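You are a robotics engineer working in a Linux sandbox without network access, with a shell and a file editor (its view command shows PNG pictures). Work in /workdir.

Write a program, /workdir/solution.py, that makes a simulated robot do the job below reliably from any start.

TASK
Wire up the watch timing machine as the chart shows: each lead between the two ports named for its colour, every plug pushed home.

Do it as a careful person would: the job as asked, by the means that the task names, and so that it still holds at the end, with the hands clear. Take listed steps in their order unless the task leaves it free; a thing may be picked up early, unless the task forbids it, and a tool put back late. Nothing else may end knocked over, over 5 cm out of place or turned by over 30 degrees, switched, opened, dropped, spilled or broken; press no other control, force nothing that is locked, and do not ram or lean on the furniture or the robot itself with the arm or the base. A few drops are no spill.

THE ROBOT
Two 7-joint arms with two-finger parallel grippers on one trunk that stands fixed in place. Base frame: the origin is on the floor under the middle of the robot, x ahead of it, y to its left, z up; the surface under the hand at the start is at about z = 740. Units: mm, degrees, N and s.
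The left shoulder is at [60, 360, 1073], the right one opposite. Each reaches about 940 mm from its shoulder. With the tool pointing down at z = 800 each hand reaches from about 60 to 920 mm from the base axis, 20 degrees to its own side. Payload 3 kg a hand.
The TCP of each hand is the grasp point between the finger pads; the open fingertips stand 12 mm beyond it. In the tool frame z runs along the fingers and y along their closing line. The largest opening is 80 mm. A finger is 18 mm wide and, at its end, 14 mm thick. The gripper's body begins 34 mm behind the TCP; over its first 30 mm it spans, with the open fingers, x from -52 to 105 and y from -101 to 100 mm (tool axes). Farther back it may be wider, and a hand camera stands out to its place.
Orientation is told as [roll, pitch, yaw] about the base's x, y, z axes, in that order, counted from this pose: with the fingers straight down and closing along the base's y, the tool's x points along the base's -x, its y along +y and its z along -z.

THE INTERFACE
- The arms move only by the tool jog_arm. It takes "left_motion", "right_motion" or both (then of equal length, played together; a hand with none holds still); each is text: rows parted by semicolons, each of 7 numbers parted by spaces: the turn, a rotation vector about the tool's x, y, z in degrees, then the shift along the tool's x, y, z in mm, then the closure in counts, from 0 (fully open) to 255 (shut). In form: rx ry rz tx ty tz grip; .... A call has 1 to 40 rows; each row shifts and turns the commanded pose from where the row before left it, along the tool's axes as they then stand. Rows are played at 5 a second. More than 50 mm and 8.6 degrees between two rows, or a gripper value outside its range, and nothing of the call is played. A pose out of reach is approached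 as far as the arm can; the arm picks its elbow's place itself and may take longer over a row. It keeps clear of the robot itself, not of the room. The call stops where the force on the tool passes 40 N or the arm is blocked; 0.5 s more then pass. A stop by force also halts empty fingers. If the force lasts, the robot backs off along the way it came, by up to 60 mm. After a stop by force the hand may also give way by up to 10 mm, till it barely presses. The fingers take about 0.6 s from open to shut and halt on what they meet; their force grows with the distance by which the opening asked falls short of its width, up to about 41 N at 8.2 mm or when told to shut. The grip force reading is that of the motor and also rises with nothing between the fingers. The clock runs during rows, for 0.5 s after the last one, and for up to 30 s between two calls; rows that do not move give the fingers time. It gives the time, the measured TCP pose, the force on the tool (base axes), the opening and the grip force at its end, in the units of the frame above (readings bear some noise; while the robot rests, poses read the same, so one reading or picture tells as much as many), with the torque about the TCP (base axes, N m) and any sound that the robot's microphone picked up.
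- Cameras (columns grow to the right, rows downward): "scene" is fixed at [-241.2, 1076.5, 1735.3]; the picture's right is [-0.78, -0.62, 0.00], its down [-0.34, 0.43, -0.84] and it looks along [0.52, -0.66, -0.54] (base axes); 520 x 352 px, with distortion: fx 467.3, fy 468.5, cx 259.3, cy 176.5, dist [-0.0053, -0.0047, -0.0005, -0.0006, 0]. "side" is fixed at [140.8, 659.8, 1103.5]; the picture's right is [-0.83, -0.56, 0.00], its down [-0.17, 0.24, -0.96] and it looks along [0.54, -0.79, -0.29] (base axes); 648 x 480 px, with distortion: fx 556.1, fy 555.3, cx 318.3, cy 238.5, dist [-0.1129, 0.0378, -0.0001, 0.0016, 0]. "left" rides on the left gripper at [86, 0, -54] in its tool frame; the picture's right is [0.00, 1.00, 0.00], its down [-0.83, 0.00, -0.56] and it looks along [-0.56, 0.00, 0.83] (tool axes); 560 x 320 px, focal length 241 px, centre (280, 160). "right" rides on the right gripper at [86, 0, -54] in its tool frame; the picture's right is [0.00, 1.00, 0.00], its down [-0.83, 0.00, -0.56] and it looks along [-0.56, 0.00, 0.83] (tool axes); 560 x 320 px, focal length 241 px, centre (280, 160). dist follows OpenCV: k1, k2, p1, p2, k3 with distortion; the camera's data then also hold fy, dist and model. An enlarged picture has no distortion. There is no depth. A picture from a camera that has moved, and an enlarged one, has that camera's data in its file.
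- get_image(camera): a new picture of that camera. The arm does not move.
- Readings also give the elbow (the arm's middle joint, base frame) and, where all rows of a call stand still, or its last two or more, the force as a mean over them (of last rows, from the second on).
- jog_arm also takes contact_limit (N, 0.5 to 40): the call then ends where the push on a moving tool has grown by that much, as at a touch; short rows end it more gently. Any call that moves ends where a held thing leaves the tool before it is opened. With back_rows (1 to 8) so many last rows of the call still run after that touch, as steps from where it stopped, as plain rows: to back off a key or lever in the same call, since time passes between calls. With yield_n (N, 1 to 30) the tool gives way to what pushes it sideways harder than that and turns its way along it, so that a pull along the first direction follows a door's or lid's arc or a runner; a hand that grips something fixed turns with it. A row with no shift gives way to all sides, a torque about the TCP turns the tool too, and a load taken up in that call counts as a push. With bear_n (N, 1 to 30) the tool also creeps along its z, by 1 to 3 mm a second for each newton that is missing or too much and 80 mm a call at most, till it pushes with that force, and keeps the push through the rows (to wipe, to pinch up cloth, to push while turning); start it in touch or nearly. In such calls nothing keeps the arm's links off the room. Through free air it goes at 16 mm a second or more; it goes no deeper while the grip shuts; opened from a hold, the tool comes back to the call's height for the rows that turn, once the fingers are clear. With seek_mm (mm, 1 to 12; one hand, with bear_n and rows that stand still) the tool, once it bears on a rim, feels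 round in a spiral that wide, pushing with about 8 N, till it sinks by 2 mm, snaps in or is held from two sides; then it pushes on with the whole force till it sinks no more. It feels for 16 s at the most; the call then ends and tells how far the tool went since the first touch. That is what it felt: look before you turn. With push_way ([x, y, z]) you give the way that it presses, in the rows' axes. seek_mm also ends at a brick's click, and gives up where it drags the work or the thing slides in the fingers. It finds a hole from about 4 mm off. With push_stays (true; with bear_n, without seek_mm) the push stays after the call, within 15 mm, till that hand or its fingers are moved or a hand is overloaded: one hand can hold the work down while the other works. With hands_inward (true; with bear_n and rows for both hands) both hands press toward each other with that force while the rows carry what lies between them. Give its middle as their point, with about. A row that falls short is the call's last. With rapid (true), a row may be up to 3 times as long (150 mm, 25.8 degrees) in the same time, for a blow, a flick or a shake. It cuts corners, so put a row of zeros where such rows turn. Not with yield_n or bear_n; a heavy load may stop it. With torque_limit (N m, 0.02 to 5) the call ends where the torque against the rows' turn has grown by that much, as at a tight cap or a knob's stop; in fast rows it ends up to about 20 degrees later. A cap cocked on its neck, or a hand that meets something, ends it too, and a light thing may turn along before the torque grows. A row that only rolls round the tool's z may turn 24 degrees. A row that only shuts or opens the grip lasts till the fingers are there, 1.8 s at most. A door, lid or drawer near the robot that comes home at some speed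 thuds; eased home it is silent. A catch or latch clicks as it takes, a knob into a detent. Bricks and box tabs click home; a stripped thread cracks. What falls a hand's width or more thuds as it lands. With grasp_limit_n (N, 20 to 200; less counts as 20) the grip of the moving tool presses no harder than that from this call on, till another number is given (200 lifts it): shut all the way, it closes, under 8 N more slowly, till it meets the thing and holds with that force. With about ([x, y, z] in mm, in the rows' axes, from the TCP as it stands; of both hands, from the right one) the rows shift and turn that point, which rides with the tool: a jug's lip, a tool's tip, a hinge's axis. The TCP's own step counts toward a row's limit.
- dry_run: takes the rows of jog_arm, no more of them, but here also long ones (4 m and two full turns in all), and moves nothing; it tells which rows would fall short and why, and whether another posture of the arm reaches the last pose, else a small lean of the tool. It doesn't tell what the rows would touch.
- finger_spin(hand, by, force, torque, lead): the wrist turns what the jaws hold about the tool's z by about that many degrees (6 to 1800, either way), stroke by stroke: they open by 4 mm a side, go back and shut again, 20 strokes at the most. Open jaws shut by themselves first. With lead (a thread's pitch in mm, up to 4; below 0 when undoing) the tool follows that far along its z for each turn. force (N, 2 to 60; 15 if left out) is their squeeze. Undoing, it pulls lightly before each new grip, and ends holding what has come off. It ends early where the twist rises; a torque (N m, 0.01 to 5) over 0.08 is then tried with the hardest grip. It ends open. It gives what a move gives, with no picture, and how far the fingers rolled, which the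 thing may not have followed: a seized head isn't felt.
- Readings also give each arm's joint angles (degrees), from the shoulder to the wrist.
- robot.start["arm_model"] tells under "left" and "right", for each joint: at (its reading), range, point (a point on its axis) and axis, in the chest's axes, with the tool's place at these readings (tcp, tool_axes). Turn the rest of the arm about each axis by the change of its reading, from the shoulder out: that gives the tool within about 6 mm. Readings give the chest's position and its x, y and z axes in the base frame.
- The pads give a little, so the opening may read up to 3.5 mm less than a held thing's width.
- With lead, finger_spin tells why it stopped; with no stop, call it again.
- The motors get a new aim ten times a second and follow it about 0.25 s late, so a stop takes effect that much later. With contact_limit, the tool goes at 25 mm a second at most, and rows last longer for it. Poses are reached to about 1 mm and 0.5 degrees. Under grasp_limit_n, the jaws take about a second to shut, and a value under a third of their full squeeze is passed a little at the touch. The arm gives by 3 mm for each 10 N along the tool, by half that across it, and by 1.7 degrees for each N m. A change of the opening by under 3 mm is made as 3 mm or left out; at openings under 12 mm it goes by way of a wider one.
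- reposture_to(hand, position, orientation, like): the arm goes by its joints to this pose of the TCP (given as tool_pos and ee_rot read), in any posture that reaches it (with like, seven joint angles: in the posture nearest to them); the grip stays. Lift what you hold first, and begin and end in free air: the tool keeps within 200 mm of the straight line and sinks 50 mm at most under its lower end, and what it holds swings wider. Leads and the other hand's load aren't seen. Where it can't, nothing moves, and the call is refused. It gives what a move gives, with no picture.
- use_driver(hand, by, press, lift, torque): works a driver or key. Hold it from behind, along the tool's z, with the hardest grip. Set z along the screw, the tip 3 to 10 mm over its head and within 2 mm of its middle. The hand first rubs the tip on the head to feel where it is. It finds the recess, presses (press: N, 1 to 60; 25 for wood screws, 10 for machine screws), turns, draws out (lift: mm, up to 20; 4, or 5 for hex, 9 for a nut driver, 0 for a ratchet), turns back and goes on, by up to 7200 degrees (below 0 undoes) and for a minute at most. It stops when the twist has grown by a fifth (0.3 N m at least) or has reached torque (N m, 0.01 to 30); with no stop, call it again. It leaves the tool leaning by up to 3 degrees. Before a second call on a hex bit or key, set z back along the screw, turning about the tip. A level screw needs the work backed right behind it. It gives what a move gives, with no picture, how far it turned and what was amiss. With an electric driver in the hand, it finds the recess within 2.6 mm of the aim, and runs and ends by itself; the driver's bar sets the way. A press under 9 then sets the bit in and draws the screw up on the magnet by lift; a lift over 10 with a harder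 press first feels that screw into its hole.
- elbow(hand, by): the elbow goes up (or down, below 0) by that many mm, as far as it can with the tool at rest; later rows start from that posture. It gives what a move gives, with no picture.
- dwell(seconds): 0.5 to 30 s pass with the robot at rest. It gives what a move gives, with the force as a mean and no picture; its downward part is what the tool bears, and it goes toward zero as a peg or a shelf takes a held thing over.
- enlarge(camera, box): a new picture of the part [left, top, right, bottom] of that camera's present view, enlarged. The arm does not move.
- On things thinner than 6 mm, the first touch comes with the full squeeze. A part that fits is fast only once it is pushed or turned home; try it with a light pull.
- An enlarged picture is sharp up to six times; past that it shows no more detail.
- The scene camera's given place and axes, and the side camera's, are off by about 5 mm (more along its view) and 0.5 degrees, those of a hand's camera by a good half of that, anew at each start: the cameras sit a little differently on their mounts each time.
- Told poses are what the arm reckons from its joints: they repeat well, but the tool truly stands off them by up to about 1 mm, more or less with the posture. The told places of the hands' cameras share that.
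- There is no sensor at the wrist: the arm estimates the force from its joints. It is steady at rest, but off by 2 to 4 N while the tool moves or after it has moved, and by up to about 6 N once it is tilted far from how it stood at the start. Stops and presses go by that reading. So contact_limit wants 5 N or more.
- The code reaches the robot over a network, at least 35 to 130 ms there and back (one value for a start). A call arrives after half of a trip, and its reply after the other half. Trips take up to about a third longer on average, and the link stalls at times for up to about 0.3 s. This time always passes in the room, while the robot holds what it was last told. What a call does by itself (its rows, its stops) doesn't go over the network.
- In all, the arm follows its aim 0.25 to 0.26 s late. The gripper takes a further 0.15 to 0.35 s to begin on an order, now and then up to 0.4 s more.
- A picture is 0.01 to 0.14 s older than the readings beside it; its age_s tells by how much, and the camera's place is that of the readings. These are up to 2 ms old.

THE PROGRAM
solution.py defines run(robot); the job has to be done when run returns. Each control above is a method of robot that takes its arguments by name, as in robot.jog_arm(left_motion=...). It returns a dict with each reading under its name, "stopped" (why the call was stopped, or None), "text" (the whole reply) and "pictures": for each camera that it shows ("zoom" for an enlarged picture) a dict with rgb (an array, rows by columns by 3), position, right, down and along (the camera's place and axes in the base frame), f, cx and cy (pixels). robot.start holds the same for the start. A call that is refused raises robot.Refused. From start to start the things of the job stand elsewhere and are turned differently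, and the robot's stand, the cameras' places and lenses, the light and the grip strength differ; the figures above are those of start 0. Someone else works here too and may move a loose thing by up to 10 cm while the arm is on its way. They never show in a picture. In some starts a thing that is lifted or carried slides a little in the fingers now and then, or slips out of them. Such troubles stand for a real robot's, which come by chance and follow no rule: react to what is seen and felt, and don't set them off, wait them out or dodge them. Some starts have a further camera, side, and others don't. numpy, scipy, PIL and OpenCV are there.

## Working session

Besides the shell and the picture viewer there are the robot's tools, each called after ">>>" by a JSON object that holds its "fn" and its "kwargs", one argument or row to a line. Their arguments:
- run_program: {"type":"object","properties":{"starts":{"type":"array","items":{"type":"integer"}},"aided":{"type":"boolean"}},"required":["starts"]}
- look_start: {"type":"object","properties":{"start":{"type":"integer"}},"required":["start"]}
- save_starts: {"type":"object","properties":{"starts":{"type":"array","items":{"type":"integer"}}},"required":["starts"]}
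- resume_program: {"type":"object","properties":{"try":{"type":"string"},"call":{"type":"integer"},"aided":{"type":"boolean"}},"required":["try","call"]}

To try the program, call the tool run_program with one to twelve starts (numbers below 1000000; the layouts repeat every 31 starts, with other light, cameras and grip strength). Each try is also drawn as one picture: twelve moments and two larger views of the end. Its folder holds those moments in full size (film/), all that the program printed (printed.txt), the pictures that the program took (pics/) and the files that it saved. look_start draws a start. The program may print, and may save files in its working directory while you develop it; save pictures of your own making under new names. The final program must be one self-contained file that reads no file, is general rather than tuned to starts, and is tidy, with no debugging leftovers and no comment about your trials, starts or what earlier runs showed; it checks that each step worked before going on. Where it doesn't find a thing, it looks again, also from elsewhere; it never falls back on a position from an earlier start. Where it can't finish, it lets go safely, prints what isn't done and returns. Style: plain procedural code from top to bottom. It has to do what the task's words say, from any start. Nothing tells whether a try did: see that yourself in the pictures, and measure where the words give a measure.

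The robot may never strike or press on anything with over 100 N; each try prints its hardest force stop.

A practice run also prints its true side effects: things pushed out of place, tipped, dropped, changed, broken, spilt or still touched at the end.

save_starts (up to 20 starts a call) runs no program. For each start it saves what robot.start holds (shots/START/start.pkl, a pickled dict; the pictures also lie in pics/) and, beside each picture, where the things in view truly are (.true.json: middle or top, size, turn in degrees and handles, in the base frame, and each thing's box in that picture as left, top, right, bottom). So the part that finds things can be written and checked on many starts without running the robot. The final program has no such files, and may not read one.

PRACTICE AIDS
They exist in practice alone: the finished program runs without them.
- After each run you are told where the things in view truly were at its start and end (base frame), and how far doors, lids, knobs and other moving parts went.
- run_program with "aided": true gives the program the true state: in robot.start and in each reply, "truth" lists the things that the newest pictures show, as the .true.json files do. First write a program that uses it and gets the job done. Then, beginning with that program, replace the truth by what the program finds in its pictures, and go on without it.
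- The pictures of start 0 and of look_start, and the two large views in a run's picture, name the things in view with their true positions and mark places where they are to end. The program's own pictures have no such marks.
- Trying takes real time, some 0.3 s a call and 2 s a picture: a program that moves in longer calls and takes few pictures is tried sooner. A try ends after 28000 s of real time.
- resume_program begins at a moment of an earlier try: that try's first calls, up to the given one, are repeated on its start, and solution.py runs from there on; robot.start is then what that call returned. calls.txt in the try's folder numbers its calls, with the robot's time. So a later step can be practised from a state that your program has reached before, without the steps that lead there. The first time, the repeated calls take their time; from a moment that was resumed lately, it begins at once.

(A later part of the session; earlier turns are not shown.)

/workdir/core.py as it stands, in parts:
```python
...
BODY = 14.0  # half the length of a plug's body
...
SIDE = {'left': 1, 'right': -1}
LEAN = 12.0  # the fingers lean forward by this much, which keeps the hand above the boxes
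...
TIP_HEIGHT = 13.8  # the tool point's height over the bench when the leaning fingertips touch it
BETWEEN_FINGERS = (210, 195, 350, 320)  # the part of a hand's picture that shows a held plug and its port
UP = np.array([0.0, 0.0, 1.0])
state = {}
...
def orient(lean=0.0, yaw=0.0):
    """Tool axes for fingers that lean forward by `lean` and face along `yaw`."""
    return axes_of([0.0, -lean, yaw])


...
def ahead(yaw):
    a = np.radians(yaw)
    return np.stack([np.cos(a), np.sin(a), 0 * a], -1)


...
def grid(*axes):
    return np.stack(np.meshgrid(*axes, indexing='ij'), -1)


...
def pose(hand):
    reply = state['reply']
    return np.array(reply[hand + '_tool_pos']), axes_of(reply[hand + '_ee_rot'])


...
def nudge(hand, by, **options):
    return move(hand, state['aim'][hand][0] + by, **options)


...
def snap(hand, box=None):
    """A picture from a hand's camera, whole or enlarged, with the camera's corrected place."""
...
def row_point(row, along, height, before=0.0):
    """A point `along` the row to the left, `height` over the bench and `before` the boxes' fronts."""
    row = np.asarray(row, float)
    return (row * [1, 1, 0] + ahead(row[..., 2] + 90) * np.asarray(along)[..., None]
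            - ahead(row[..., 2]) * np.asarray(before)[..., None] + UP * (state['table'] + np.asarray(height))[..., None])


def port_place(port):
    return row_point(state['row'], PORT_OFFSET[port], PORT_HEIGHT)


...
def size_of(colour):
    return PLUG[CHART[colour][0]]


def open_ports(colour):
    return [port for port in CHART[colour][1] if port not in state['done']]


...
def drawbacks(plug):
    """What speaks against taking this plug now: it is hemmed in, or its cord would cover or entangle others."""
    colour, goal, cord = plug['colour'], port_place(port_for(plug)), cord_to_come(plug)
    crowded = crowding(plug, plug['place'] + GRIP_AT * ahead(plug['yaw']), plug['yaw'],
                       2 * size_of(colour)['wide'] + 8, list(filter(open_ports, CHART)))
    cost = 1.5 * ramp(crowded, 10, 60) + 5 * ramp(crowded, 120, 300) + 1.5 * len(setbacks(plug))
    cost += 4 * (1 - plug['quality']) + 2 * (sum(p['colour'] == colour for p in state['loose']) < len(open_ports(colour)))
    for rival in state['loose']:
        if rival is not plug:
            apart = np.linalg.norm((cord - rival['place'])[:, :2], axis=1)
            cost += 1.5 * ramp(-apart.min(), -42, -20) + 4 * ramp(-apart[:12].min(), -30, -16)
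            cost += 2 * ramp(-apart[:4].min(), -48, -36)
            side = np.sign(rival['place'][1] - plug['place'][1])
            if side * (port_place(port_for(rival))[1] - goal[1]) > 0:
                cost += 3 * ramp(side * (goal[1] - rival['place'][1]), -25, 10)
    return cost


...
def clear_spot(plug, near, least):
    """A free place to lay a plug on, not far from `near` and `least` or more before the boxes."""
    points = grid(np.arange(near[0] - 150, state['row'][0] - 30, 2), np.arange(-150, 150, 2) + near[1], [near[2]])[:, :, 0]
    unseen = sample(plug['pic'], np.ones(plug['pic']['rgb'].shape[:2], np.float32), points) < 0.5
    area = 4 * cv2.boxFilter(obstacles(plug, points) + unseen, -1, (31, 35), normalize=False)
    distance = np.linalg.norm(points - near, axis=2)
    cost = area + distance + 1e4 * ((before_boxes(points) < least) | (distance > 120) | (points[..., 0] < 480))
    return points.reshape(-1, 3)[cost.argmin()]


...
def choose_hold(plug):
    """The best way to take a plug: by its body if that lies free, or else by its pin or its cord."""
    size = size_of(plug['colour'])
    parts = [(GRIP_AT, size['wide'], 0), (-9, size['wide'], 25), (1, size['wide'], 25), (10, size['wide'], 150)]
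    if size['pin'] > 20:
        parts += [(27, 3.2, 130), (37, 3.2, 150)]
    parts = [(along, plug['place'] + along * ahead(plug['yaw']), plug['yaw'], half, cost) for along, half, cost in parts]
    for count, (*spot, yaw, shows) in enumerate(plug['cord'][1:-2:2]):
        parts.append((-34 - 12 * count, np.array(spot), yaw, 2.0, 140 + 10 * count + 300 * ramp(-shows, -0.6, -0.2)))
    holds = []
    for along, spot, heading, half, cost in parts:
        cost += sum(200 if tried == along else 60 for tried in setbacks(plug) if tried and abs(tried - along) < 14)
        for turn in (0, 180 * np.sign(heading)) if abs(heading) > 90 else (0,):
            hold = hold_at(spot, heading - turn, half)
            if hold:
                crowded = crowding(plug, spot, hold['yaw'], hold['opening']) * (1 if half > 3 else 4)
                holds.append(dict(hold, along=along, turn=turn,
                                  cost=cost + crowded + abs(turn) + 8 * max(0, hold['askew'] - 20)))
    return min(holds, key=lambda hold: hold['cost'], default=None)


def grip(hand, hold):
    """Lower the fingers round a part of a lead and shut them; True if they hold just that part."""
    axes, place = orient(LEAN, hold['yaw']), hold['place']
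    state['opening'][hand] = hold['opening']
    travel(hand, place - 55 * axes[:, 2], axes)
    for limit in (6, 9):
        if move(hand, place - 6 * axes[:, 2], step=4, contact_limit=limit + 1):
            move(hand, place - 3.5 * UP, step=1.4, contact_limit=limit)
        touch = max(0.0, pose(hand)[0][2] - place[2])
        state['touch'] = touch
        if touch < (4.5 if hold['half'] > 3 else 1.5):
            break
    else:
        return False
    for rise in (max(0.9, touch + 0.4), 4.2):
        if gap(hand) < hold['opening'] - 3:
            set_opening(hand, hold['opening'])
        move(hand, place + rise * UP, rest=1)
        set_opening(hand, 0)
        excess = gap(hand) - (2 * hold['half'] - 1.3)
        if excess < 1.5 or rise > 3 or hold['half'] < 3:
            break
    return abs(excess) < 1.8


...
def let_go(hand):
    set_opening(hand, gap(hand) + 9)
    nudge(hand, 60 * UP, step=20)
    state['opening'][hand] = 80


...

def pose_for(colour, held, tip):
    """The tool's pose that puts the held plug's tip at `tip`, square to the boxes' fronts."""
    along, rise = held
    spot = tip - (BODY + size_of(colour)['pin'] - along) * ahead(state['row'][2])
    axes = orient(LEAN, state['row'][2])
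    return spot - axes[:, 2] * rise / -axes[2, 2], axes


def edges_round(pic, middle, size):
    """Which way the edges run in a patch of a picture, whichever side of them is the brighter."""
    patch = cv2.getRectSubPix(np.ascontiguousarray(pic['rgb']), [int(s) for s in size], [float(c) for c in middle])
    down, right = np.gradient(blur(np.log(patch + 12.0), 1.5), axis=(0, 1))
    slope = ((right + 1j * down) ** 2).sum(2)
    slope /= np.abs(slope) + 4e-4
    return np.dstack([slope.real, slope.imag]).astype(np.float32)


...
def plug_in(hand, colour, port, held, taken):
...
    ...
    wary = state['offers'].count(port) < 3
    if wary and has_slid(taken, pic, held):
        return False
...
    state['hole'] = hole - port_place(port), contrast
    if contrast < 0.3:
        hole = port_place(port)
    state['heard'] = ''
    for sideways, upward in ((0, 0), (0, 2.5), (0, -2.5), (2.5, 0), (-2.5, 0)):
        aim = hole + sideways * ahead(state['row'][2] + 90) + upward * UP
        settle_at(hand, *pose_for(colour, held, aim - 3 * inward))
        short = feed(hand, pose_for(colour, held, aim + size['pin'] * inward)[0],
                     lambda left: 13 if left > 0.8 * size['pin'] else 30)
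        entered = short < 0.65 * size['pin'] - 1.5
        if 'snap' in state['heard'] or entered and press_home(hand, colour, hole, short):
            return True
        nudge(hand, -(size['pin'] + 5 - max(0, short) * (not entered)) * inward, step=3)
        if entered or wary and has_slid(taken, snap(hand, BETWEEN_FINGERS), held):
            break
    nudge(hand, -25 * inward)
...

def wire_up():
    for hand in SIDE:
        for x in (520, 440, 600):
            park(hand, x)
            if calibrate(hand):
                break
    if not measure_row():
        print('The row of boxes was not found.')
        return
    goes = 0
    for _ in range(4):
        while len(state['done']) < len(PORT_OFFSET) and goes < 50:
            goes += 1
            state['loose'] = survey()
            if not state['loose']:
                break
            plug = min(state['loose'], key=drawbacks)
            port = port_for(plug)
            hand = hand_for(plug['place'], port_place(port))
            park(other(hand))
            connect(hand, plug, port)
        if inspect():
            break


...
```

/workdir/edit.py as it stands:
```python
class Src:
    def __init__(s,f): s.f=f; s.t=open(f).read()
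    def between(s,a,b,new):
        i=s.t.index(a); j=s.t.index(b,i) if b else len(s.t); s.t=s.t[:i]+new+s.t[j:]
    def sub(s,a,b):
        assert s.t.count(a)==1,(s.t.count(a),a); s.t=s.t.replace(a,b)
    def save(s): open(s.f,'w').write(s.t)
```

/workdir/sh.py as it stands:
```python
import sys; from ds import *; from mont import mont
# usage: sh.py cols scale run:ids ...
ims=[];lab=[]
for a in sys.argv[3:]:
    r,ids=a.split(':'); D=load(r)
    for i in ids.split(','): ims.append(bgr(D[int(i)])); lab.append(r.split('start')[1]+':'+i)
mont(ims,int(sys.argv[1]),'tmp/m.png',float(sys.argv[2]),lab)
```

```bash
cd /workdir; python3 brief.py 023_start36 | sed -E 's/gap \S+ slid \S+ \S+//' | cut -c1-130 | awk 'NR<=3 || NR>=5' | head -36
```

```text
 mount left True [1. -2. -1.6] 0.74 mount right True [-0.5 -0.5 -1.8] 0.77 row0 (([774., 55., 0.]), 0.9658386707305908) row True [
@57 green CH 3 [674 26] 20 l 21 q0.95 #19 gT -3.5 y21 t0.0 12.4 SNAP (s-2.4 max15) tilt90  #21
@112 blue MIC 4 [640 -173] -29 r -29 q0.96 #28 gT -3.5 y-29 t0.2 12.8 SNAP (s-2.6 max12) tilt90  #30
@216 grey PRINTER [627 359] -2 l -3 q1.00 #46 gT -3.5 y-3 t0.0 16.0 SNAP (s-0.9 max12) tilt90  #48
@264 green MIC 3 [704 -49] 26 r 27 q0.96 #55 gT -3.5 y23 t0.3 12.4 FAULT [722 -131] -115 lay empty
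@309 yellow CH 2 [699 95] -8 l -4 q0.97 #63 gT -3.5 y-4 t0.0 12.8 SNAP (s-1.5 max15) tilt90  #65
@362 yellow MIC 2 [704 177] -6 l -12 q0.98 #72 gT -3.5 y-12 t0.2 12.6 SNAP (s-2.4 max19) tilt90  #74
@413 red MIC 1 [594 190] -13 l -14 q0.89 #81 gT -9 y-14 t0.0 12.6 x SNAP (s-3.0 max25) tilt90  #83
@468 red CH 1 [577 116] -72 l -71 q1.00 #88 gT -3.5 y-71 t0.0 12.8 FAULT [713 139] 65 lay empty
@501 red CH 1 [723 146] -4 l -4 q0.95 #94 gT -3.5 y-4 t0.3 12.6 SNAP (s-0.8 max13) tilt90  #96
@546 grey PRINT [623 255] -12 l -12 q1.00 #101 gT -3.5 y-12 t2.9 16.0 !lift x SNAP (s-1.5 max15) tilt90  #103
@588 black 12 V [664 -249] -2 r -2 q0.95 #108 gT -3.5 y-2 t0.3 10.6 SNAP (s0.8 max12)   #110
@629 blue CH 4 [746 -143] -49 r -51 q0.90 #115 !grip gF -82 y-37 t3.6 12.8
@648 blue CH 4 [746 -144] -45 r -46 q0.90 #119 !grip gF -106 y-30 t5.6 11.9
@669 blue CH 4 [745 -144 ] -44 r -42 q0.91 #123 !grip gF -94 y-36 t5.9 11.9
@698 blue CH 4 [745 -144] -42 r -44 q0.91 #129 !grip gF -82 y-40 t3.7 12.2
@726 blue CH 4 [744 -147] -39 r -38 q0.90 #135 !grip gF -106 y-36 t5.9 11.9
@752 blue CH 4 [744 -147 ] -38 r -38 q0.92 #141 !grip gF -70 y-34 t3.2 11.7
@776 blue CH 4 [743 -148] -36 r -34 q0.91 #147 !grip gF -94 y-36 t6.5 12.1
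@801 green MIC 3 [749 -179] -73 r -71 q1.00 #153 !grip gF -94 y-32 t5.0 13.9
@827 blue CH 4 [744 -151] -31 r -34 q0.92 #159 !grip gF -70 y-36 t3.1 12.1
@855 green MIC 3 [750 -180 ] -71 r -70 q1.00 #165 !grip gF -106 y-34 t3.5 11.9
@881 green MIC 3 [750 -180] -70 r -69 q1.00 #171 !grip gF -94 y-31 t3.2 11.9
@935 blue CH 4 [732 -194] -164 close: NONE #184
@972 blue CH 4 [759 -163] 148 r -31 q0.77 #198 !grip gF -46 y-21 t3.7 12.2
@1017 green MIC 3 [746 -186] -71 r -70 q1.00 #212 !grip gF -106 y-32 t3.6 12.2
@1072 blue CH 4 [731 -195] -168 close: NONE #225
@1109 green MIC 3 [747 -186] -68 r -69 q1.00 #239 !grip gF -94 y-33 t3.5 12.1
@1167 green MIC 3 [746 -190] -71 r -69 q1.00 #253 !grip gT -82 y-27 t0.1 2.9 x lay !put_down
@1198 blue CH 4 [673 -174] 11 r 9 q0.69 #258 gT 37 y9 t0.2 5.0 lay
@1225 blue CH 4 [690 -145] 4 r 4 q0.93 #263 gT 27 y4 t0.3 5.0 lay !put_down
@1252 blue CH 4 [698 -118] 9 r 11 q0.87 #268 gT 27 y11 t0.3 5.0 lay
@1274 green MIC 3 [735 -99] -39 r -38 q1.00 #273 gF -34 y-21 t2.7 13.0
@1297 blue CH 4 [710 -45 ] 25 r 24 q0.92 #277 gT -3.5 y20 t3.8 12.2 x FAULT [719 -27] -100 lay empty
@1333 green MIC 3 [742 -102] -50 r -51 q1.00 #283 !grip gF -82 y-13 t6.2 11.3
@1357 blue CH 4 [711 -48] -12 r -15 q0.98 #287 !grip gF -34 y5 t3.1 11.7
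```

```bash
cd /workdir && python3 sh.py 3 0.9 023_start36:115,153,253,273,287,330; python3 brief.py 023_start36 1380 | sed -E 's/gap \S+ slid \S+ \S+//' | cut -c1-110 | head -22
```

```text
 r -52 q1.00 #291 !grip gF -106 y-12 t5.6 11.7
@1404 blue CH 4 [712 -50] -6 r -12 q0.98 #297 gT 1 y-12 t3.6 12.8 x SNAP (s-2.4 max21) tilt90  #299
@1458 green MIC 3 [757 -108] -68 r -74 q1.00 #304 !grip gF -70 y-15 t4.6 16.9
@1478 green MIC 3 [761 -112] -73 r -79 q0.90 #308 !grip gF -94 y-23 t5.4 12.4
@1526 green MIC 3 [761 -108] -76 r -80 q0.88 #322 !grip gF -106 y-16 t6.8 12.2
@1575 green MIC 3 [760 -109] -77 r -79 q0.93 #336 !grip gF -94 y-17 t4.8 11.9
@1621 green MIC 3 [761 -110] -80 r -80 q0.85 #350 gT -70 y-12 t0.3 2.7 !lift !lift lift crossed False
@1679 green MIC 3 [757 -113] -77 r -78 q1.00 #365 !grip gF -106 y-24 t8.3 12.2
@1726 green MIC 3 [759 -117] -78 r -79 q0.93 #379 gT -70 y-6 t0.3 3.1 !lift HEARD pop x lay !put_down
@1757 green MIC 3 [725 -142] -19 r -14 q0.92 #384 gT -3.5 y-14 t0.2 12.4 x nosnap (s28.1 max16) (s21.0 max32) 
@1852 green MIC 3 [699 -156] -17 r -13 q0.92 #396 gT -3.5 y-13 t0.1 12.6 nosnap (s27.7 max16) (s20.9 max32) (s
@1945 green MIC 3 [699 -155 ] -19 r -14 q0.92 #408 gT -9 y-14 t0.2 12.6 nosnap (s27.6 max15) (s20.1 max31) (s2
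@2029 green MIC 3 [700 -153] -18 r -14 q0.92 #415 gT 27 y-11 t0.3 5.0 lay !put_down
@2082 green MIC 3 [698 -149] -10 r -11 q0.92 #430 gT -34 y-21 t0.2 2.0 lay empty END done 10 real 3234
```

View /workdir/tmp/m.png

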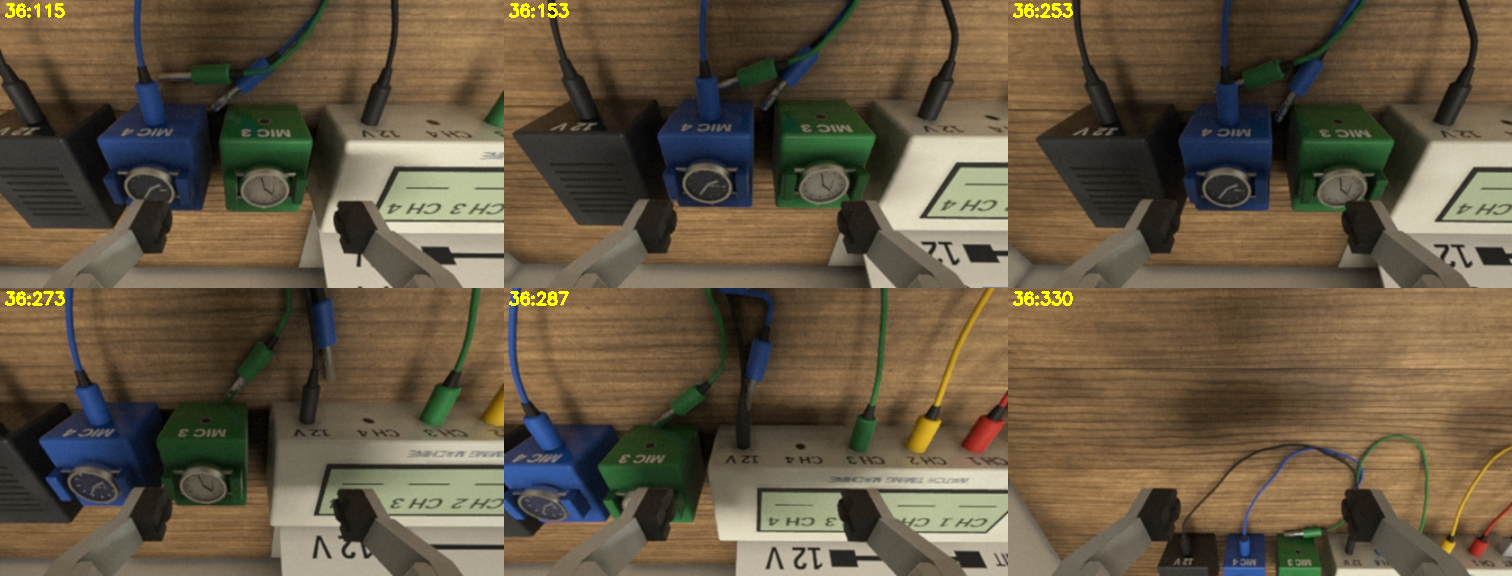

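```bash
cd /workdir && grep -h "nosnap" runs/023_*/log.txt | grep -o "rise [0-9.]*\|inhand.*gap" | paste - - | cut -c1-90; head -4 runs/021_start3/log.txt | cut -c1-90; grep -A5 "^\[379" runs/021_start3/log.txt | cut -c1-75
cat > e6.py <<'EOF'
from edit import Src
s=Src('core.py')
s.between("def pose_for(","def edges_round(",'''def pose_for(colour, held, tip, droop=0.0):
    """The tool's pose that puts the held plug's tip at `tip`, square to the fronts if it droops that much."""
    along, rise = held
    spot = tip - (BODY + size_of(colour)['pin'] - along) * ahead(state['row'][2])
    axes = orient(LEAN + droop, state['row'][2])
    return spot - axes[:, 2] * rise / np.cos(np.radians(LEAN)), axes


''')
s.sub("for sideways, upward in ((0, 0), (0, 2.5), (0, -2.5), (2.5, 0), (-2.5, 0)):","for sideways, upward, droop in PROBES:")
s.sub("aim - 3 * inward))","aim - 3 * inward, droop))")
s.sub("aim + size['pin'] * inward)[0],","aim + size['pin'] * inward, droop)[0],")
s.sub("BETWEEN_FINGERS = (","""# The ways in which a plug is offered to its hole, in turn: mm to the left, mm up, degrees by which it may droop.
PROBES = ((0, 0, 0), (0, -2, 7), (0, -2.5, 0), (0, 2.5, 0), (2.5, 0, 0), (-2.5, 0, 0))
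BETWEEN_FINGERS = (""")
s.sub("if touch < (4.5 if hold['half'] > 3 else 1.5):","if touch < (4.5 if hold['half'] > 3 else 1.5 if limit < 9 else 7):")
s.sub("    return abs(excess) < 1.8","    return -1.8 < excess < (1.8 if hold['half'] > 3 else 6)")
s.sub("goes < 50","goes < 60")
s.save()
EOF
python3 e6.py; sed -n '/^def grip/,/^def tow/p' core.py
```

```text
rise 8.3	inhand (array([-0.8,  0. ,  0.1]), -9.0, 83) gap
rise 8.0	inhand (array([-1.6, -0.8,  0.2]), -22.0, 83) gap
rise 8.1	inhand (array([-1.7, -0. , -0.4]), -27.0, 82) gap
rise 8.9	inhand (array([-1.8,  0.4,  2.6]), 0.0, 78) gap
[3 2s] mount left True [1.  0.2 3.1] 0.76
[6 5s] mount right True [ 3.8 -0.3 -0.3] 0.78
[12 14s] row0 (array([774. , -46.2,   0. ]), 0.9984301328659058)
[45 50s] row True [769.9 -45.6  -0.2] 740.5
[379 523s] === choose yellow MIC 2 [746.5 108.8] 0 q0.58 of 8 / 8 pic 69
[384 528s] close l [740.1 109.9] -8 q0.99 clut 0.0 pic 74 err (array([ 2. ,
[391 540s] grip True along -3.5 cost 0 yaw -4 open 23 touch 0.1 gap 12.5
[395 546s] lift crossed True
[458 607s] plug_in False nosnap rise 8.0 hole (array([-0.3,  0.1]), 1.16) (
[460 614s] lay [690.6  29.9] 12.5
def grip(hand, hold):
    """Lower the fingers round a part of a lead and shut them; True if they hold just that part."""
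    axes, place = orient(LEAN, hold['yaw']), hold['place']
    state['opening'][hand] = hold['opening']
    travel(hand, place - 55 * axes[:, 2], axes)
    for limit in (6, 9):
        if move(hand, place - 6 * axes[:, 2], step=4, contact_limit=limit + 1):
            move(hand, place - 3.5 * UP, step=1.4, contact_limit=limit)
        touch = max(0.0, pose(hand)[0][2] - place[2])
        state['touch'] = touch
        if touch < (4.5 if hold['half'] > 3 else 1.5 if limit < 9 else 7):
            break
    else:
        return False
    for rise in (max(0.9, touch + 0.4), 4.2):
        if gap(hand) < hold['opening'] - 3:
            set_opening(hand, hold['opening'])
        move(hand, place + rise * UP, rest=1)
        set_opening(hand, 0)
        excess = gap(hand) - (2 * hold['half'] - 1.3)
        if excess < 1.5 or rise > 3 or hold['half'] < 3:
            break
    return -1.8 < excess < (1.8 if hold['half'] > 3 else 6)


def tow(hand, place, axes=None):
```

```bash
cd /workdir && cat > e7.py <<'EOF'
from edit import Src
s=Src('core.py')
s.sub('''        if touch < (4.5 if hold['half'] > 3 else 1.5 if limit < 9 else 7):
            break
    else:
        return False
''','''        if touch < (4.5 if hold['half'] > 3 else 1.5):
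            break
    if touch > (4.5 if hold['half'] > 3 else 7):
        return False
''')
s.save()
EOF
python3 e7.py; cat > exp3.py <<'EOF'

np.set_printoptions(precision=1,suppress=True,linewidth=200)
def run(robot):
    state.update(robot=robot, reply=robot.start, table=740.5, row=np.array([769.9,-45.6,-0.2]), heard='',
                 opening={'left':0,'right':80}, mount={'left':np.array([1,.2,3.1]),'right':np.zeros(3)}, done={}, setbacks=[], offers=[])
    state['aim'] = {hand: pose(hand) for hand in SIDE}
    r=plug_in('left','yellow','MIC 2',(-3.5,8.0),snap('left',BETWEEN_FINGERS))
    print(r,state['slid'])
    for p in state['push']: print(np.array(p)[:,[0,1,3]].T)
    let_go('left')
EOF
cat core.py exp3.py > solution.py
```

```text
(no output)
```

>>> {"fn": "resume_program", "kwargs": {
  "try": "021_start3",
  "call": 395
}}

```text
start 3: the program ran to its end; ended at 587 s after 38 calls; force stops 0; side effects: none; picture: runs/024_start3/film.png
truly, at the start (base frame, mm): grey lead middle [577.0, 380.0, 742.0]; grey plug middle [708.0, 377.0, 745.0], turned -115.0 degrees; grey plug middle [665.0, 283.0, 745.0], turned -115.0 degrees; red lead middle [529.0, 150.0, 742.0]; red plug middle [648.0, 199.0, 747.0], turned -86.0 degrees; red plug middle [653.0, 119.0, 747.0], turned -86.0 degrees; yellow lead middle [571.0, 43.0, 742.0]; yellow plug middle [698.0, 51.0, 747.0], turned -105.0 degrees; yellow plug middle [678.0, -26.0, 747.0], turned -105.0 degrees; green lead middle [576.0, -95.0, 742.0]; green plug middle [703.0, -83.0, 747.0], turned -103.0 degrees; green plug middle [685.0, -161.0, 747.0], turned -103.0 degrees; blue lead middle [570.0, -210.0, 742.0]; blue plug middle [697.0, -208.0, 747.0], turned -107.0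 degrees; blue plug middle [674.0, -285.0, 747.0], turned -107.0 degrees; black lead middle [587.0, -420.0, 742.0]
truly, at the end (base frame, mm): grey lead middle [577.0, 380.0, 742.0]; grey plug middle [708.0, 377.0, 745.0], turned -115.0 degrees; grey plug middle [665.0, 283.0, 745.0], turned -115.0 degrees; red lead middle [614.0, 214.0, 749.0]; red plug middle [766.0, 223.0, 774.0], turned -90.0 degrees; red plug middle [662.0, 96.0, 747.0], turned -128.0 degrees; yellow lead middle [651.0, 58.0, 756.0]; yellow plug middle [766.0, 145.0, 774.0], turned -90.0 degrees; yellow plug middle [766.0, -22.0, 774.0], turned -90.0 degrees; green lead middle [574.0, -127.0, 742.0]; green plug middle [703.0, -81.0, 747.0], turned -80.0 degrees; green plug middle [686.0, -161.0, 747.0], turned -88.0 degrees; blue lead middle [655.0, -214.0, 756.0]; blue plug middle [766.0, -114.0, 774.0], turned -90.0 degrees; blue plug middle [766.0, -313.0, 774.0], turned -90.0 degrees; black lead middle [587.0, -420.0, 742.0]
True [(0.78, 0.78), (0.71, 0.71)]
[[33.1 30.9 28.5 27.  27.  26.9 26.9]
 [ 0.  -0.3  0.8  1.8  6.  10.  14.6]
 [ 0.   1.7  1.4  1.9  2.   1.8  3. ]]
[[32.5 30.9 29.5 26.6 25.3 22.5 20.1 17.2 15.2 12.4  9.7  8.2  5.8  3.7  2.2  0.4 -1.2]
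 [ 0.   1.4  0.6  0.7 -0.1  3.7  2.3  2.1  6.4  6.1  6.8 10.5 14.7 15.5 16.3 17.9 21.5]
 [ 0.  -2.7 -1.3 -0.2 -1.1  0.2 -1.6  1.6 -0.7  1.7  1.2  3.4  1.9  3.4  2.2  1.   0.3]]
```

```bash
cd /workdir && cat > mkfinal.py <<'EOF'
import re
t=open('core.py').read()
t=''.join(l for l in t.splitlines(True) if not re.match(r"\s+state(\['(touch|hole|push|crossed|spot|seat|contrast)'\]|\.setdefault\('(push|slid)')",l))
open('solution.py','w').write(t)
for i,l in enumerate(t.splitlines(),1):
    if len(l)>120: print('long',i,l.strip()[:60])
print(len(t.splitlines()),'lines; state keys',sorted(set(re.findall(r"state\['(\w+)'\]",t))))
for n in re.findall(r'^def (\w+)|^([A-Z_]+) =',t,re.M):
    n=''.join(n)
    if len(re.findall(r'\b'+n+r'\b',t))<2 and n!='run': print('unused',n)
EOF
python3 mkfinal.py; python3 -m pyflakes solution.py 2>&1 | head -5; sed -n '/^def plug_in/,/^def rear_edge/p;/^def check_port/,/^def inspect/p' solution.py
```

```text
long 293 - ahead(row[..., 2]) * np.asarray(before)[..., None] + UP * 
long 587 cost += 4 * (1 - plug['quality']) + 2 * (sum(p['colour'] == 
long 610 points = grid(np.arange(near[0] - 150, state['row'][0] - 30,
long 648 parts = [(along, plug['place'] + along * ahead(plug['yaw']),
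963 lines; state keys ['aim', 'done', 'heard', 'loose', 'mount', 'offers', 'opening', 'reply', 'robot', 'row', 'seats', 'setbacks', 'table']
python3.13: No module named pyflakes
def plug_in(hand, colour, port, held, taken):
    """Carry the held plug to its port and push it until it snaps in; if it won't, draw it back and give False."""
    size, inward = size_of(colour), ahead(state['row'][2])
    state['offers'].append(port)
    place, axes = pose_for(colour, held, port_place(port) - 28 * inward)
    if not tow(hand, aloft(place), axes):
        return False
    if not settle_at(hand, place, axes) or gap(hand) < 2 * size['wide'] - 3:
        return False
    pic = snap(hand, BETWEEN_FINGERS)
    wary = state['offers'].count(port) < 3
    if wary and has_slid(taken, pic, held):
        return False
    hole, contrast = find_hole(pic, CHART[colour][0], port_place(port), (5, 4))
    if contrast < 0.3:
        hole = port_place(port)
    state['heard'] = ''
    for sideways, upward, droop in PROBES:
        aim = hole + sideways * ahead(state['row'][2] + 90) + upward * UP
        settle_at(hand, *pose_for(colour, held, aim - 3 * inward, droop))
        short = feed(hand, pose_for(colour, held, aim + size['pin'] * inward, droop)[0],
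                     lambda left: 13 if left > 0.8 * size['pin'] else 30)
        entered = short < 0.65 * size['pin'] - 1.5
        if 'snap' in state['heard'] or entered and press_home(hand, colour, hole, short):
            return True
        nudge(hand, -(size['pin'] + 5 - max(0, short) * (not entered)) * inward, step=3)
        if entered or wary and has_slid(taken, snap(hand, BETWEEN_FINGERS), held):
            break
    nudge(hand, -25 * inward)
    return False


def rear_edge(pic, colour, port):
def check_port(hand, colour, port):
    """Look at a port from above and note whether a plug is in it; returns how far that stands out."""
    inward = ahead(state['row'][2])
    travel(hand, port_place(port) + 6 * inward + 85 * UP, orient(0, state['row'][2]))
    pic = add_colours(zoom_on(hand, port_place(port) - 30 * inward, 2))
    out, quality = rear_edge(pic, colour, port)
    hole = find_hole(pic, CHART[colour][0], port_place(port), (3, 3))[1]
    if hole > 0.35:
        state['done'].pop(port, None)
    elif quality > 0.62:
        state['done'][port] = out < 0.3 or state['done'].get(port, False) and out < 1.5
    return out if quality > 0.62 else 0.0


# ---------------------------------------------------------------- the job

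def connect(hand, seen, port):
    """One go at bringing a loose plug into its port, or else at laying it where it is easier to take."""
    colour = seen['colour']
    plug = look_closely(hand, seen)
    hold = plug and choose_hold(plug)
    if not hold:
        state['setbacks'].append((colour, seen['place'], None))
        return
    along, offered = hold['along'], False
    if grip(hand, hold):
        held = (along, pose(hand)[0][2] - plug['place'][2])
        firm = -10 < along < 5 and not hold['turn'] and held[1] < (13 if CHART[colour][0] == 'flat' else 11.2)
        taken = snap(hand, BETWEEN_FINGERS)
        lifted = lift(hand, plug, hold)
        offered = lifted and firm
        if offered and plug_in(hand, colour, port, held, taken):
            state['done'][port] = True
        else:
            if lifted:
                lay_aside(hand, plug, hold)
            put_down(hand)
    let_go(hand)
    if offered:
        state['seats'][port] = hand, check_port(hand, colour, port)
    if port not in state['done']:
        state['setbacks'].append((colour, plug['place'], along))


def inspect():
```

```bash
cd /workdir && cat > e8.py <<'EOF'
from edit import Src
s=Src('core.py')
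s.between("    row = np.asarray(row, float)\n","def port_place(",'''    row = np.asarray(row, float)
    along, height, before = (np.asarray(value)[..., None] for value in (along, height, before))
    return (row * [1, 1, 0] + along * ahead(row[..., 2] + 90) - before * ahead(row[..., 2])
            + (state['table'] + height) * UP)


''')
s.sub("    cost += 4 * (1 - plug['quality']) + 2 * (sum(p['colour'] == colour for p in state['loose']) < len(open_ports(colour)))",
      "    mate_unseen = sum(p['colour'] == colour for p in state['loose']) < len(open_ports(colour))\n    cost += 4 * (1 - plug['quality']) + 2 * mate_unseen")
s.sub("    points = grid(np.arange(near[0] - 150, state['row'][0] - 30, 2), np.arange(-150, 150, 2) + near[1], [near[2]])[:, :, 0]",
      "    xs, ys = np.arange(near[0] - 150, state['row'][0] - 30, 2), np.arange(near[1] - 150, near[1] + 150, 2)\n    points = grid(xs, ys, [plug['place'][2]])[:, :, 0]")
s.sub("    parts = [(along, plug['place'] + along * ahead(plug['yaw']), plug['yaw'], half, cost) for along, half, cost in parts]",
      "    parts = [(along, plug['place'] + along * ahead(plug['yaw']), plug['yaw'], half, cost)\n             for along, half, cost in parts]")
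s.sub("        nudge(hand, -(size['pin'] + 5 - max(0, short) * (not entered)) * inward, step=3)",
      "        depth = size['pin'] if entered else size['pin'] - short\n        nudge(hand, -(depth + 5) * inward, step=3)")
s.sub("def wire_up():\n",'def wire_up():\n    """Find the boxes, plug in the easiest loose plug until none is left, and check them all."""\n')
s.save()
EOF
python3 e8.py; python3 mkfinal.py; python3 -c "import ast;ast.parse(open('solution.py').read())"; cp solution.py final_v1.py; grep -n "#" solution.py | grep -v -- "-----" | cut -c1-130
```

```text
969 lines; state keys ['aim', 'done', 'heard', 'loose', 'mount', 'offers', 'opening', 'reply', 'robot', 'row', 'seats', 'setbacks', 'table']
8:# The chart, in the order of work: the kind of plug on each lead and the two ports that it joins.
17:# How far each port lies to the left of the machine's middle, along the row of boxes (mm).
23:# Half width and half height of a plug's body, the length of its pin, and the half sizes of its hole.
29:BODY = 14.0  # half the length of a plug's body
30:GRIP_AT = -3.5  # the usual hold, counted forward from the body's middle
32:LEAN = 12.0  # the fingers lean forward by this much, which keeps the hand above the boxes
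33:MOST_YAW = 100.0  # how far a hand is turned from facing the boxes
34:TIP_HEIGHT = 13.8  # the tool point's height over the bench when the leaning fingertips touch it
35:# The ways in which a plug is offered to its hole, in turn: mm to the left, mm up, degrees by which it may droop.
37:BETWEEN_FINGERS = (210, 195, 350, 320)  # the part of a hand's picture that shows a held plug and its port
```

>>> {"fn": "run_program", "kwargs": {
  "starts": [311,315,316,318,320,323,325,328]
}}

```text
start 311: the program ran to its end; ended at 990 s after 735 calls; force stops 1, the hardest at 40 N; side effects: none; picture: runs/025_start311/film.png
truly, at the start (base frame, mm): grey lead middle [490.0, 197.0, 742.0]; grey plug middle [601.0, 267.0, 745.0], turned -81.0 degrees; grey plug middle [617.0, 164.0, 745.0], turned -81.0 degrees; red lead middle [589.0, 131.0, 743.0]; red plug middle [696.0, 180.0, 747.0], turned -74.0 degrees; red plug middle [718.0, 103.0, 747.0], turned -74.0 degrees; yellow lead middle [564.0, 6.0, 742.0]; yellow plug middle [682.0, 55.0, 747.0], turned -86.0 degrees; yellow plug middle [688.0, -25.0, 747.0], turned -86.0 degrees; green lead middle [593.0, -98.0, 742.0]; green plug middle [720.0, -83.0, 747.0], turned -101.0 degrees; green plug middle [704.0, -161.0, 747.0], turned -101.0 degrees; blue lead middle [463.0, -120.0, 743.0]; blue plug middle [588.0, -93.0, 747.0], turned -96.0 degrees; blue plug middle [580.0, -173.0, 747.0], turned -96.0 degrees; black lead middle [538.0, -350.0, 742.0]
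truly, at the end (base frame, mm): grey lead middle [649.0, 195.0, 756.0]; grey plug middle [755.0, 315.0, 774.0], turned -90.0 degrees; grey plug middle [755.0, 70.0, 774.0], turned -90.0 degrees; red lead middle [658.0, 134.0, 757.0]; red plug middle [766.0, 223.0, 774.0], turned -90.0 degrees; red plug middle [766.0, 24.0, 774.0], turned -90.0 degrees; yellow lead middle [651.0, 60.0, 756.0]; yellow plug middle [766.0, 145.0, 774.0], turned -90.0 degrees; yellow plug middle [766.0, -22.0, 774.0], turned -90.0 degrees; green lead middle [651.0, -150.0, 755.0]; green plug middle [766.0, -68.0, 774.0], turned -90.0 degrees; green plug middle [766.0, -235.0, 774.0], turned -90.0 degrees; blue lead middle [654.0, -212.0, 758.0]; blue plug middle [766.0, -114.0, 774.0], turned -90.0 degrees; blue plug middle [766.0, -313.0, 774.0], turned -90.0 degrees; black lead middle [648.0, -280.0, 755.0]
Every plug is home.

start 315: the program ran to its end; ended at 994 s after 746 calls; force stops 0; side effects: none; picture: runs/025_start315/film.png
truly, at the start (base frame, mm): grey lead middle [504.0, 312.0, 742.0]; grey plug middle [627.0, 359.0, 745.0], turned -92.0 degrees; grey plug middle [623.0, 255.0, 745.0], turned -92.0 degrees; red lead middle [474.0, 182.0, 742.0]; red plug middle [602.0, 189.0, 747.0], turned -105.0 degrees; red plug middle [581.0, 112.0, 747.0], turned -105.0 degrees; yellow lead middle [593.0, 149.0, 746.0]; yellow plug middle [715.0, 174.0, 747.0], turned -96.0 degrees; yellow plug middle [707.0, 94.0, 747.0], turned -96.0 degrees; green lead middle [585.0, -50.0, 743.0]; green plug middle [684.0, 29.0, 747.0], turned -71.0 degrees; green plug middle [713.0, -44.0, 747.0], turned -70.0 degrees; blue lead middle [562.0, -89.0, 743.0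]; blue plug middle [690.0, -111.0, 747.0], turned -112.0 degrees; blue plug middle [648.0, -179.0, 747.0], turned -118.0 degrees; black lead middle [550.0, -315.0, 742.0]
truly, at the end (base frame, mm): grey lead middle [649.0, 291.0, 756.0]; grey plug middle [755.0, 415.0, 774.0], turned -90.0 degrees; grey plug middle [755.0, 170.0, 774.0], turned -91.0 degrees; red lead middle [655.0, 222.0, 757.0]; red plug middle [766.0, 323.0, 774.0], turned -90.0 degrees; red plug middle [766.0, 124.0, 774.0], turned -90.0 degrees; yellow lead middle [668.0, 199.0, 758.0]; yellow plug middle [766.0, 245.0, 774.0], turned -90.0 degrees; yellow plug middle [766.0, 78.0, 774.0], turned -90.0 degrees; green lead middle [655.0, -54.0, 754.0]; green plug middle [766.0, 32.0, 774.0], turned -90.0 degrees; green plug middle [766.0, -135.0, 774.0], turned -90.0 degrees; blue lead middle [655.0, -115.0, 754.0]; blue plug middle [766.0, -14.0, 774.0], turned -90.0 degrees; blue plug middle [766.0, -213.0, 774.0], turned -90.0 degrees; black lead middle [648.0, -180.0, 756.0]
Every plug is home.

start 316: the program ran to its end; ended at 936 s after 709 calls; force stops 0; side effects: none; picture: runs/025_start316/film.png
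truly, at the start (base frame, mm): grey lead middle [603.0, 251.0, 742.0]; grey plug middle [688.0, 351.0, 745.0], turned -64.0 degrees; grey plug middle [734.0, 258.0, 745.0], turned -64.0 degrees; red lead middle [512.0, 48.0, 743.0]; red plug middle [643.0, 93.0, 747.0], turned -84.0 degrees; red plug middle [622.0, 5.0, 747.0], turned -88.0 degrees; yellow lead middle [549.0, -3.0, 743.0]; yellow plug middle [673.0, 53.0, 747.0], turned -80.0 degrees; yellow plug middle [666.0, -31.0, 747.0], turned -81.0 degrees; green lead middle [589.0, -91.0, 742.0]; green plug middle [717.0, -72.0, 747.0], turned -95.0 degrees; green plug middle [701.0, -151.0, 747.0], turned -102.0 degrees; blue lead middle [485.0, -146.0, 743.0]; blue plug middle [605.0, -99.0, 747.0], turned -86.0 degrees; blue plug middle [608.0, -180.0, 747.0], turned -87.0 degrees; black lead middle [595.0, -381.0, 742.0]
truly, at the end (base frame, mm): grey lead middle [649.0, 193.0, 756.0]; grey plug middle [756.0, 315.0, 774.0], turned -90.0 degrees; grey plug middle [755.0, 70.0, 774.0], turned -90.0 degrees; red lead middle [655.0, 122.0, 755.0]; red plug middle [766.0, 223.0, 774.0], turned -90.0 degrees; red plug middle [766.0, 24.0, 774.0], turned -90.0 degrees; yellow lead middle [651.0, 59.0, 756.0]; yellow plug middle [766.0, 145.0, 774.0], turned -90.0 degrees; yellow plug middle [766.0, -22.0, 774.0], turned -90.0 degrees; green lead middle [651.0, -150.0, 755.0]; green plug middle [766.0, -68.0, 774.0], turned -90.0 degrees; green plug middle [766.0, -235.0, 774.0], turned -90.0 degrees; blue lead middle [654.0, -212.0, 758.0]; blue plug middle [766.0, -114.0, 774.0], turned -90.0 degrees; blue plug middle [766.0, -313.0, 774.0], turned -90.0 degrees; black lead middle [652.0, -268.0,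 755.0]
Every plug is home.

start 318: the program ran to its end; ended at 1052 s after 814 calls; force stops 0; side effects: none; picture: runs/025_start318/film.png
truly, at the start (base frame, mm): grey lead middle [561.0, 403.0, 742.0]; grey plug middle [684.0, 448.0, 745.0], turned -93.0 degrees; grey plug middle [678.0, 344.0, 745.0], turned -93.0 degrees; red lead middle [564.0, 160.0, 743.0]; red plug middle [688.0, 195.0, 747.0], turned -93.0 degrees; red plug middle [683.0, 115.0, 747.0], turned -93.0 degrees; yellow lead middle [563.0, 106.0, 742.0]; yellow plug middle [684.0, 147.0, 747.0], turned -90.0 degrees; yellow plug middle [684.0, 66.0, 747.0], turned -90.0 degrees; green lead middle [593.0, -31.0, 742.0]; green plug middle [714.0, 11.0, 747.0], turned -89.0 degrees; green plug middle [715.0, -69.0, 747.0], turned -89.0 degrees; blue lead middle [483.0, -74.0, 743.0]; blue plug middle [589.0, -3.0, 747.0], turned -74.0 degrees; blue plug middle [611.0, -81.0, 747.0], turned -75.0 degrees; black lead middle [596.0, -308.0, 742.0]
truly, at the end (base frame, mm): grey lead middle [654.0, 282.0, 752.0]; grey plug middle [755.0, 415.0, 774.0], turned -90.0 degrees; grey plug middle [755.0, 170.0, 774.0], turned -90.0 degrees; red lead middle [658.0, 208.0, 757.0]; red plug middle [766.0, 323.0, 774.0], turned -90.0 degrees; red plug middle [766.0, 124.0, 774.0], turned -90.0 degrees; yellow lead middle [654.0, 178.0, 755.0]; yellow plug middle [766.0, 245.0, 774.0], turned -90.0 degrees; yellow plug middle [766.0, 78.0, 774.0], turned -90.0 degrees; green lead middle [651.0, -49.0, 755.0]; green plug middle [766.0, 32.0, 774.0], turned -90.0 degrees; green plug middle [766.0, -135.0, 774.0], turned -90.0 degrees; blue lead middle [655.0, -115.0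, 756.0]; blue plug middle [766.0, -14.0, 774.0], turned -90.0 degrees; blue plug middle [766.0, -213.0, 774.0], turned -90.0 degrees; black lead middle [648.0, -180.0, 756.0]
Every plug is home.

start 320: the program ran to its end; ended at 828 s after 658 calls; force stops 0; side effects: none; picture: runs/025_start320/film.png
truly, at the start (base frame, mm): grey lead middle [560.0, 256.0, 742.0]; grey plug middle [656.0, 345.0, 745.0], turned -70.0 degrees; grey plug middle [692.0, 248.0, 745.0], turned -70.0 degrees; red lead middle [507.0, 57.0, 742.0]; red plug middle [625.0, 105.0, 747.0], turned -86.0 degrees; red plug middle [630.0, 25.0, 747.0], turned -86.0 degrees; yellow lead middle [596.0, 8.0, 744.0]; yellow plug middle [717.0, 50.0, 747.0], turned -90.0 degrees; yellow plug middle [717.0, -30.0, 747.0], turned -90.0 degrees; green lead middle [577.0, -82.0, 742.0]; green plug middle [705.0, -75.0, 747.0], turned -105.0 degrees; green plug middle [684.0, -152.0, 747.0], turned -105.0 degrees; blue lead middle [585.0, -228.0, 742.0]; blue plug middle [709.0, -196.0, 747.0], turned -94.0 degrees; blue plug middle [704.0, -276.0, 747.0], turned -94.0 degrees; black lead middle [459.0, -288.0, 743.0]
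truly, at the end (base frame, mm): grey lead middle [649.0, 193.0, 757.0]; grey plug middle [756.0, 315.0, 774.0], turned -90.0 degrees; grey plug middle [755.0, 70.0, 774.0], turned -90.0 degrees; red lead middle [655.0, 123.0, 756.0]; red plug middle [766.0, 223.0, 774.0], turned -90.0 degrees; red plug middle [766.0, 24.0, 774.0], turned -90.0 degrees; yellow lead middle [651.0, 62.0, 757.0]; yellow plug middle [766.0, 145.0, 774.0], turned -90.0 degrees; yellow plug middle [766.0, -22.0, 774.0], turned -90.0 degrees; green lead middle [651.0, -153.0, 756.0]; green plug middle [766.0, -68.0, 774.0], turned -90.0 degrees; green plug middle [766.0, -235.0, 774.0], turned -90.0 degrees; blue lead middle [655.0, -210.0, 755.0]; blue plug middle [766.0, -114.0, 774.0], turned -90.0 degrees; blue plug middle [766.0, -313.0, 774.0], turned -90.0 degrees; black lead middle [648.0, -278.0, 756.0]
Every plug is home.

start 323: the program ran to its end; ended at 898 s after 690 calls; force stops 0; side effects: none; picture: runs/025_start323/film.png
truly, at the start (base frame, mm): grey lead middle [550.0, 261.0, 742.0]; grey plug middle [657.0, 337.0, 745.0], turned -78.0 degrees; grey plug middle [678.0, 235.0, 745.0], turned -78.0 degrees; red lead middle [533.0, 154.0, 742.0]; red plug middle [656.0, 188.0, 747.0], turned -93.0 degrees; red plug middle [652.0, 108.0, 747.0], turned -93.0 degrees; yellow lead middle [572.0, 5.0, 745.0]; yellow plug middle [676.0, 74.0, 747.0], turned -72.0 degrees; yellow plug middle [704.0, -4.0, 747.0], turned -85.0 degrees; green lead middle [576.0, 13.0, 742.0]; green plug middle [703.0, 38.0, 747.0], turned -97.0 degrees; green plug middle [690.0, -42.0, 747.0], turned -96.0 degrees; blue lead middle [536.0, -144.0, 742.0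]; blue plug middle [659.0, -111.0, 747.0], turned -93.0 degrees; blue plug middle [654.0, -191.0, 747.0], turned -94.0 degrees; black lead middle [484.0, -335.0, 742.0]
truly, at the end (base frame, mm): grey lead middle [649.0, 192.0, 756.0]; grey plug middle [756.0, 315.0, 774.0], turned -90.0 degrees; grey plug middle [755.0, 70.0, 774.0], turned -90.0 degrees; red lead middle [655.0, 123.0, 756.0]; red plug middle [766.0, 223.0, 774.0], turned -90.0 degrees; red plug middle [766.0, 24.0, 774.0], turned -90.0 degrees; yellow lead middle [651.0, 63.0, 755.0]; yellow plug middle [766.0, 145.0, 774.0], turned -90.0 degrees; yellow plug middle [766.0, -22.0, 774.0], turned -90.0 degrees; green lead middle [654.0, -139.0, 757.0]; green plug middle [766.0, -68.0, 774.0], turned -90.0 degrees; green plug middle [766.0, -235.0, 774.0], turned -90.0 degrees; blue lead middle [657.0, -215.0, 753.0]; blue plug middle [766.0, -114.0, 774.0], turned -90.0 degrees; blue plug middle [766.0, -313.0, 774.0], turned -90.0 degrees; black lead middle [648.0, -278.0, 756.0]
Every plug is home.

start 325: the program ran to its end; ended at 813 s after 652 calls; force stops 0; side effects: none; picture: runs/025_start325/film.png
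truly, at the start (base frame, mm): grey lead middle [512.0, 212.0, 742.0]; grey plug middle [637.0, 251.0, 745.0], turned -96.0 degrees; grey plug middle [626.0, 147.0, 745.0], turned -96.0 degrees; red lead middle [593.0, 188.0, 743.0]; red plug middle [717.0, 212.0, 747.0], turned -100.0 degrees; red plug middle [704.0, 133.0, 747.0], turned -100.0 degrees; yellow lead middle [573.0, -62.0, 743.0]; yellow plug middle [695.0, -25.0, 747.0], turned -91.0 degrees; yellow plug middle [693.0, -105.0, 747.0], turned -92.0 degrees; green lead middle [556.0, -86.0, 742.0]; green plug middle [682.0, -67.0, 747.0], turned -99.0 degrees; green plug middle [669.0, -145.0, 747.0], turned -99.0 degrees; blue lead middle [549.0, -274.0, 742.0]; blue plug middle [653.0, -200.0, 747.0], turned -73.0 degrees; blue plug middle [676.0, -277.0, 747.0], turned -73.0 degrees; black lead middle [555.0, -430.0, 742.0]
truly, at the end (base frame, mm): grey lead middle [649.0, 194.0, 756.0]; grey plug middle [756.0, 315.0, 774.0], turned -90.0 degrees; grey plug middle [755.0, 70.0, 774.0], turned -90.0 degrees; red lead middle [655.0, 124.0, 757.0]; red plug middle [766.0, 223.0, 774.0], turned -90.0 degrees; red plug middle [766.0, 24.0, 774.0], turned -90.0 degrees; yellow lead middle [651.0, 64.0, 755.0]; yellow plug middle [766.0, 145.0, 774.0], turned -90.0 degrees; yellow plug middle [766.0, -22.0, 774.0], turned -90.0 degrees; green lead middle [651.0, -149.0, 756.0]; green plug middle [766.0, -68.0, 774.0], turned -90.0 degrees; green plug middle [766.0, -235.0, 774.0], turned -90.0 degrees; blue lead middle [655.0, -215.0, 756.0]; blue plug middle [766.0, -114.0, 774.0], turned -90.0 degrees; blue plug middle [766.0, -313.0, 774.0], turned -90.0 degrees; black lead middle [648.0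, -281.0, 755.0]
Every plug is home.

start 328: the program ran to its end; ended at 899 s after 711 calls; force stops 0; side effects: none; picture: runs/025_start328/film.png
truly, at the start (base frame, mm): grey lead middle [540.0, 269.0, 742.0]; grey plug middle [650.0, 341.0, 745.0], turned -80.0 degrees; grey plug middle [668.0, 239.0, 745.0], turned -80.0 degrees; red lead middle [509.0, 144.0, 742.0]; red plug middle [632.0, 178.0, 747.0], turned -93.0 degrees; red plug middle [628.0, 98.0, 747.0], turned -93.0 degrees; yellow lead middle [536.0, 9.0, 742.0]; yellow plug middle [659.0, 43.0, 747.0], turned -93.0 degrees; yellow plug middle [655.0, -36.0, 747.0], turned -93.0 degrees; green lead middle [573.0, -121.0, 742.0]; green plug middle [696.0, -87.0, 747.0], turned -93.0 degrees; green plug middle [692.0, -167.0, 747.0], turned -93.0 degrees; blue lead middle [573.0, -265.0, 743.0]; blue plug middle [690.0, -216.0, 747.0], turned -85.0 degrees; blue plug middle [697.0, -295.0, 747.0], turned -85.0 degrees; black lead middle [516.0, -295.0, 742.0]
truly, at the end (base frame, mm): grey lead middle [649.0, 193.0, 757.0]; grey plug middle [756.0, 315.0, 774.0], turned -90.0 degrees; grey plug middle [755.0, 70.0, 774.0], turned -90.0 degrees; red lead middle [655.0, 120.0, 755.0]; red plug middle [766.0, 223.0, 774.0], turned -90.0 degrees; red plug middle [766.0, 24.0, 774.0], turned -90.0 degrees; yellow lead middle [651.0, 62.0, 756.0]; yellow plug middle [766.0, 145.0, 774.0], turned -90.0 degrees; yellow plug middle [766.0, -22.0, 774.0], turned -90.0 degrees; green lead middle [651.0, -150.0, 755.0]; green plug middle [766.0, -68.0, 774.0], turned -90.0 degrees; green plug middle [766.0, -235.0, 774.0], turned -90.0 degrees; blue lead middle [657.0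, -227.0, 758.0]; blue plug middle [766.0, -114.0, 774.0], turned -90.0 degrees; blue plug middle [766.0, -313.0, 774.0], turned -90.0 degrees; black lead middle [648.0, -281.0, 755.0]
Every plug is home.
```

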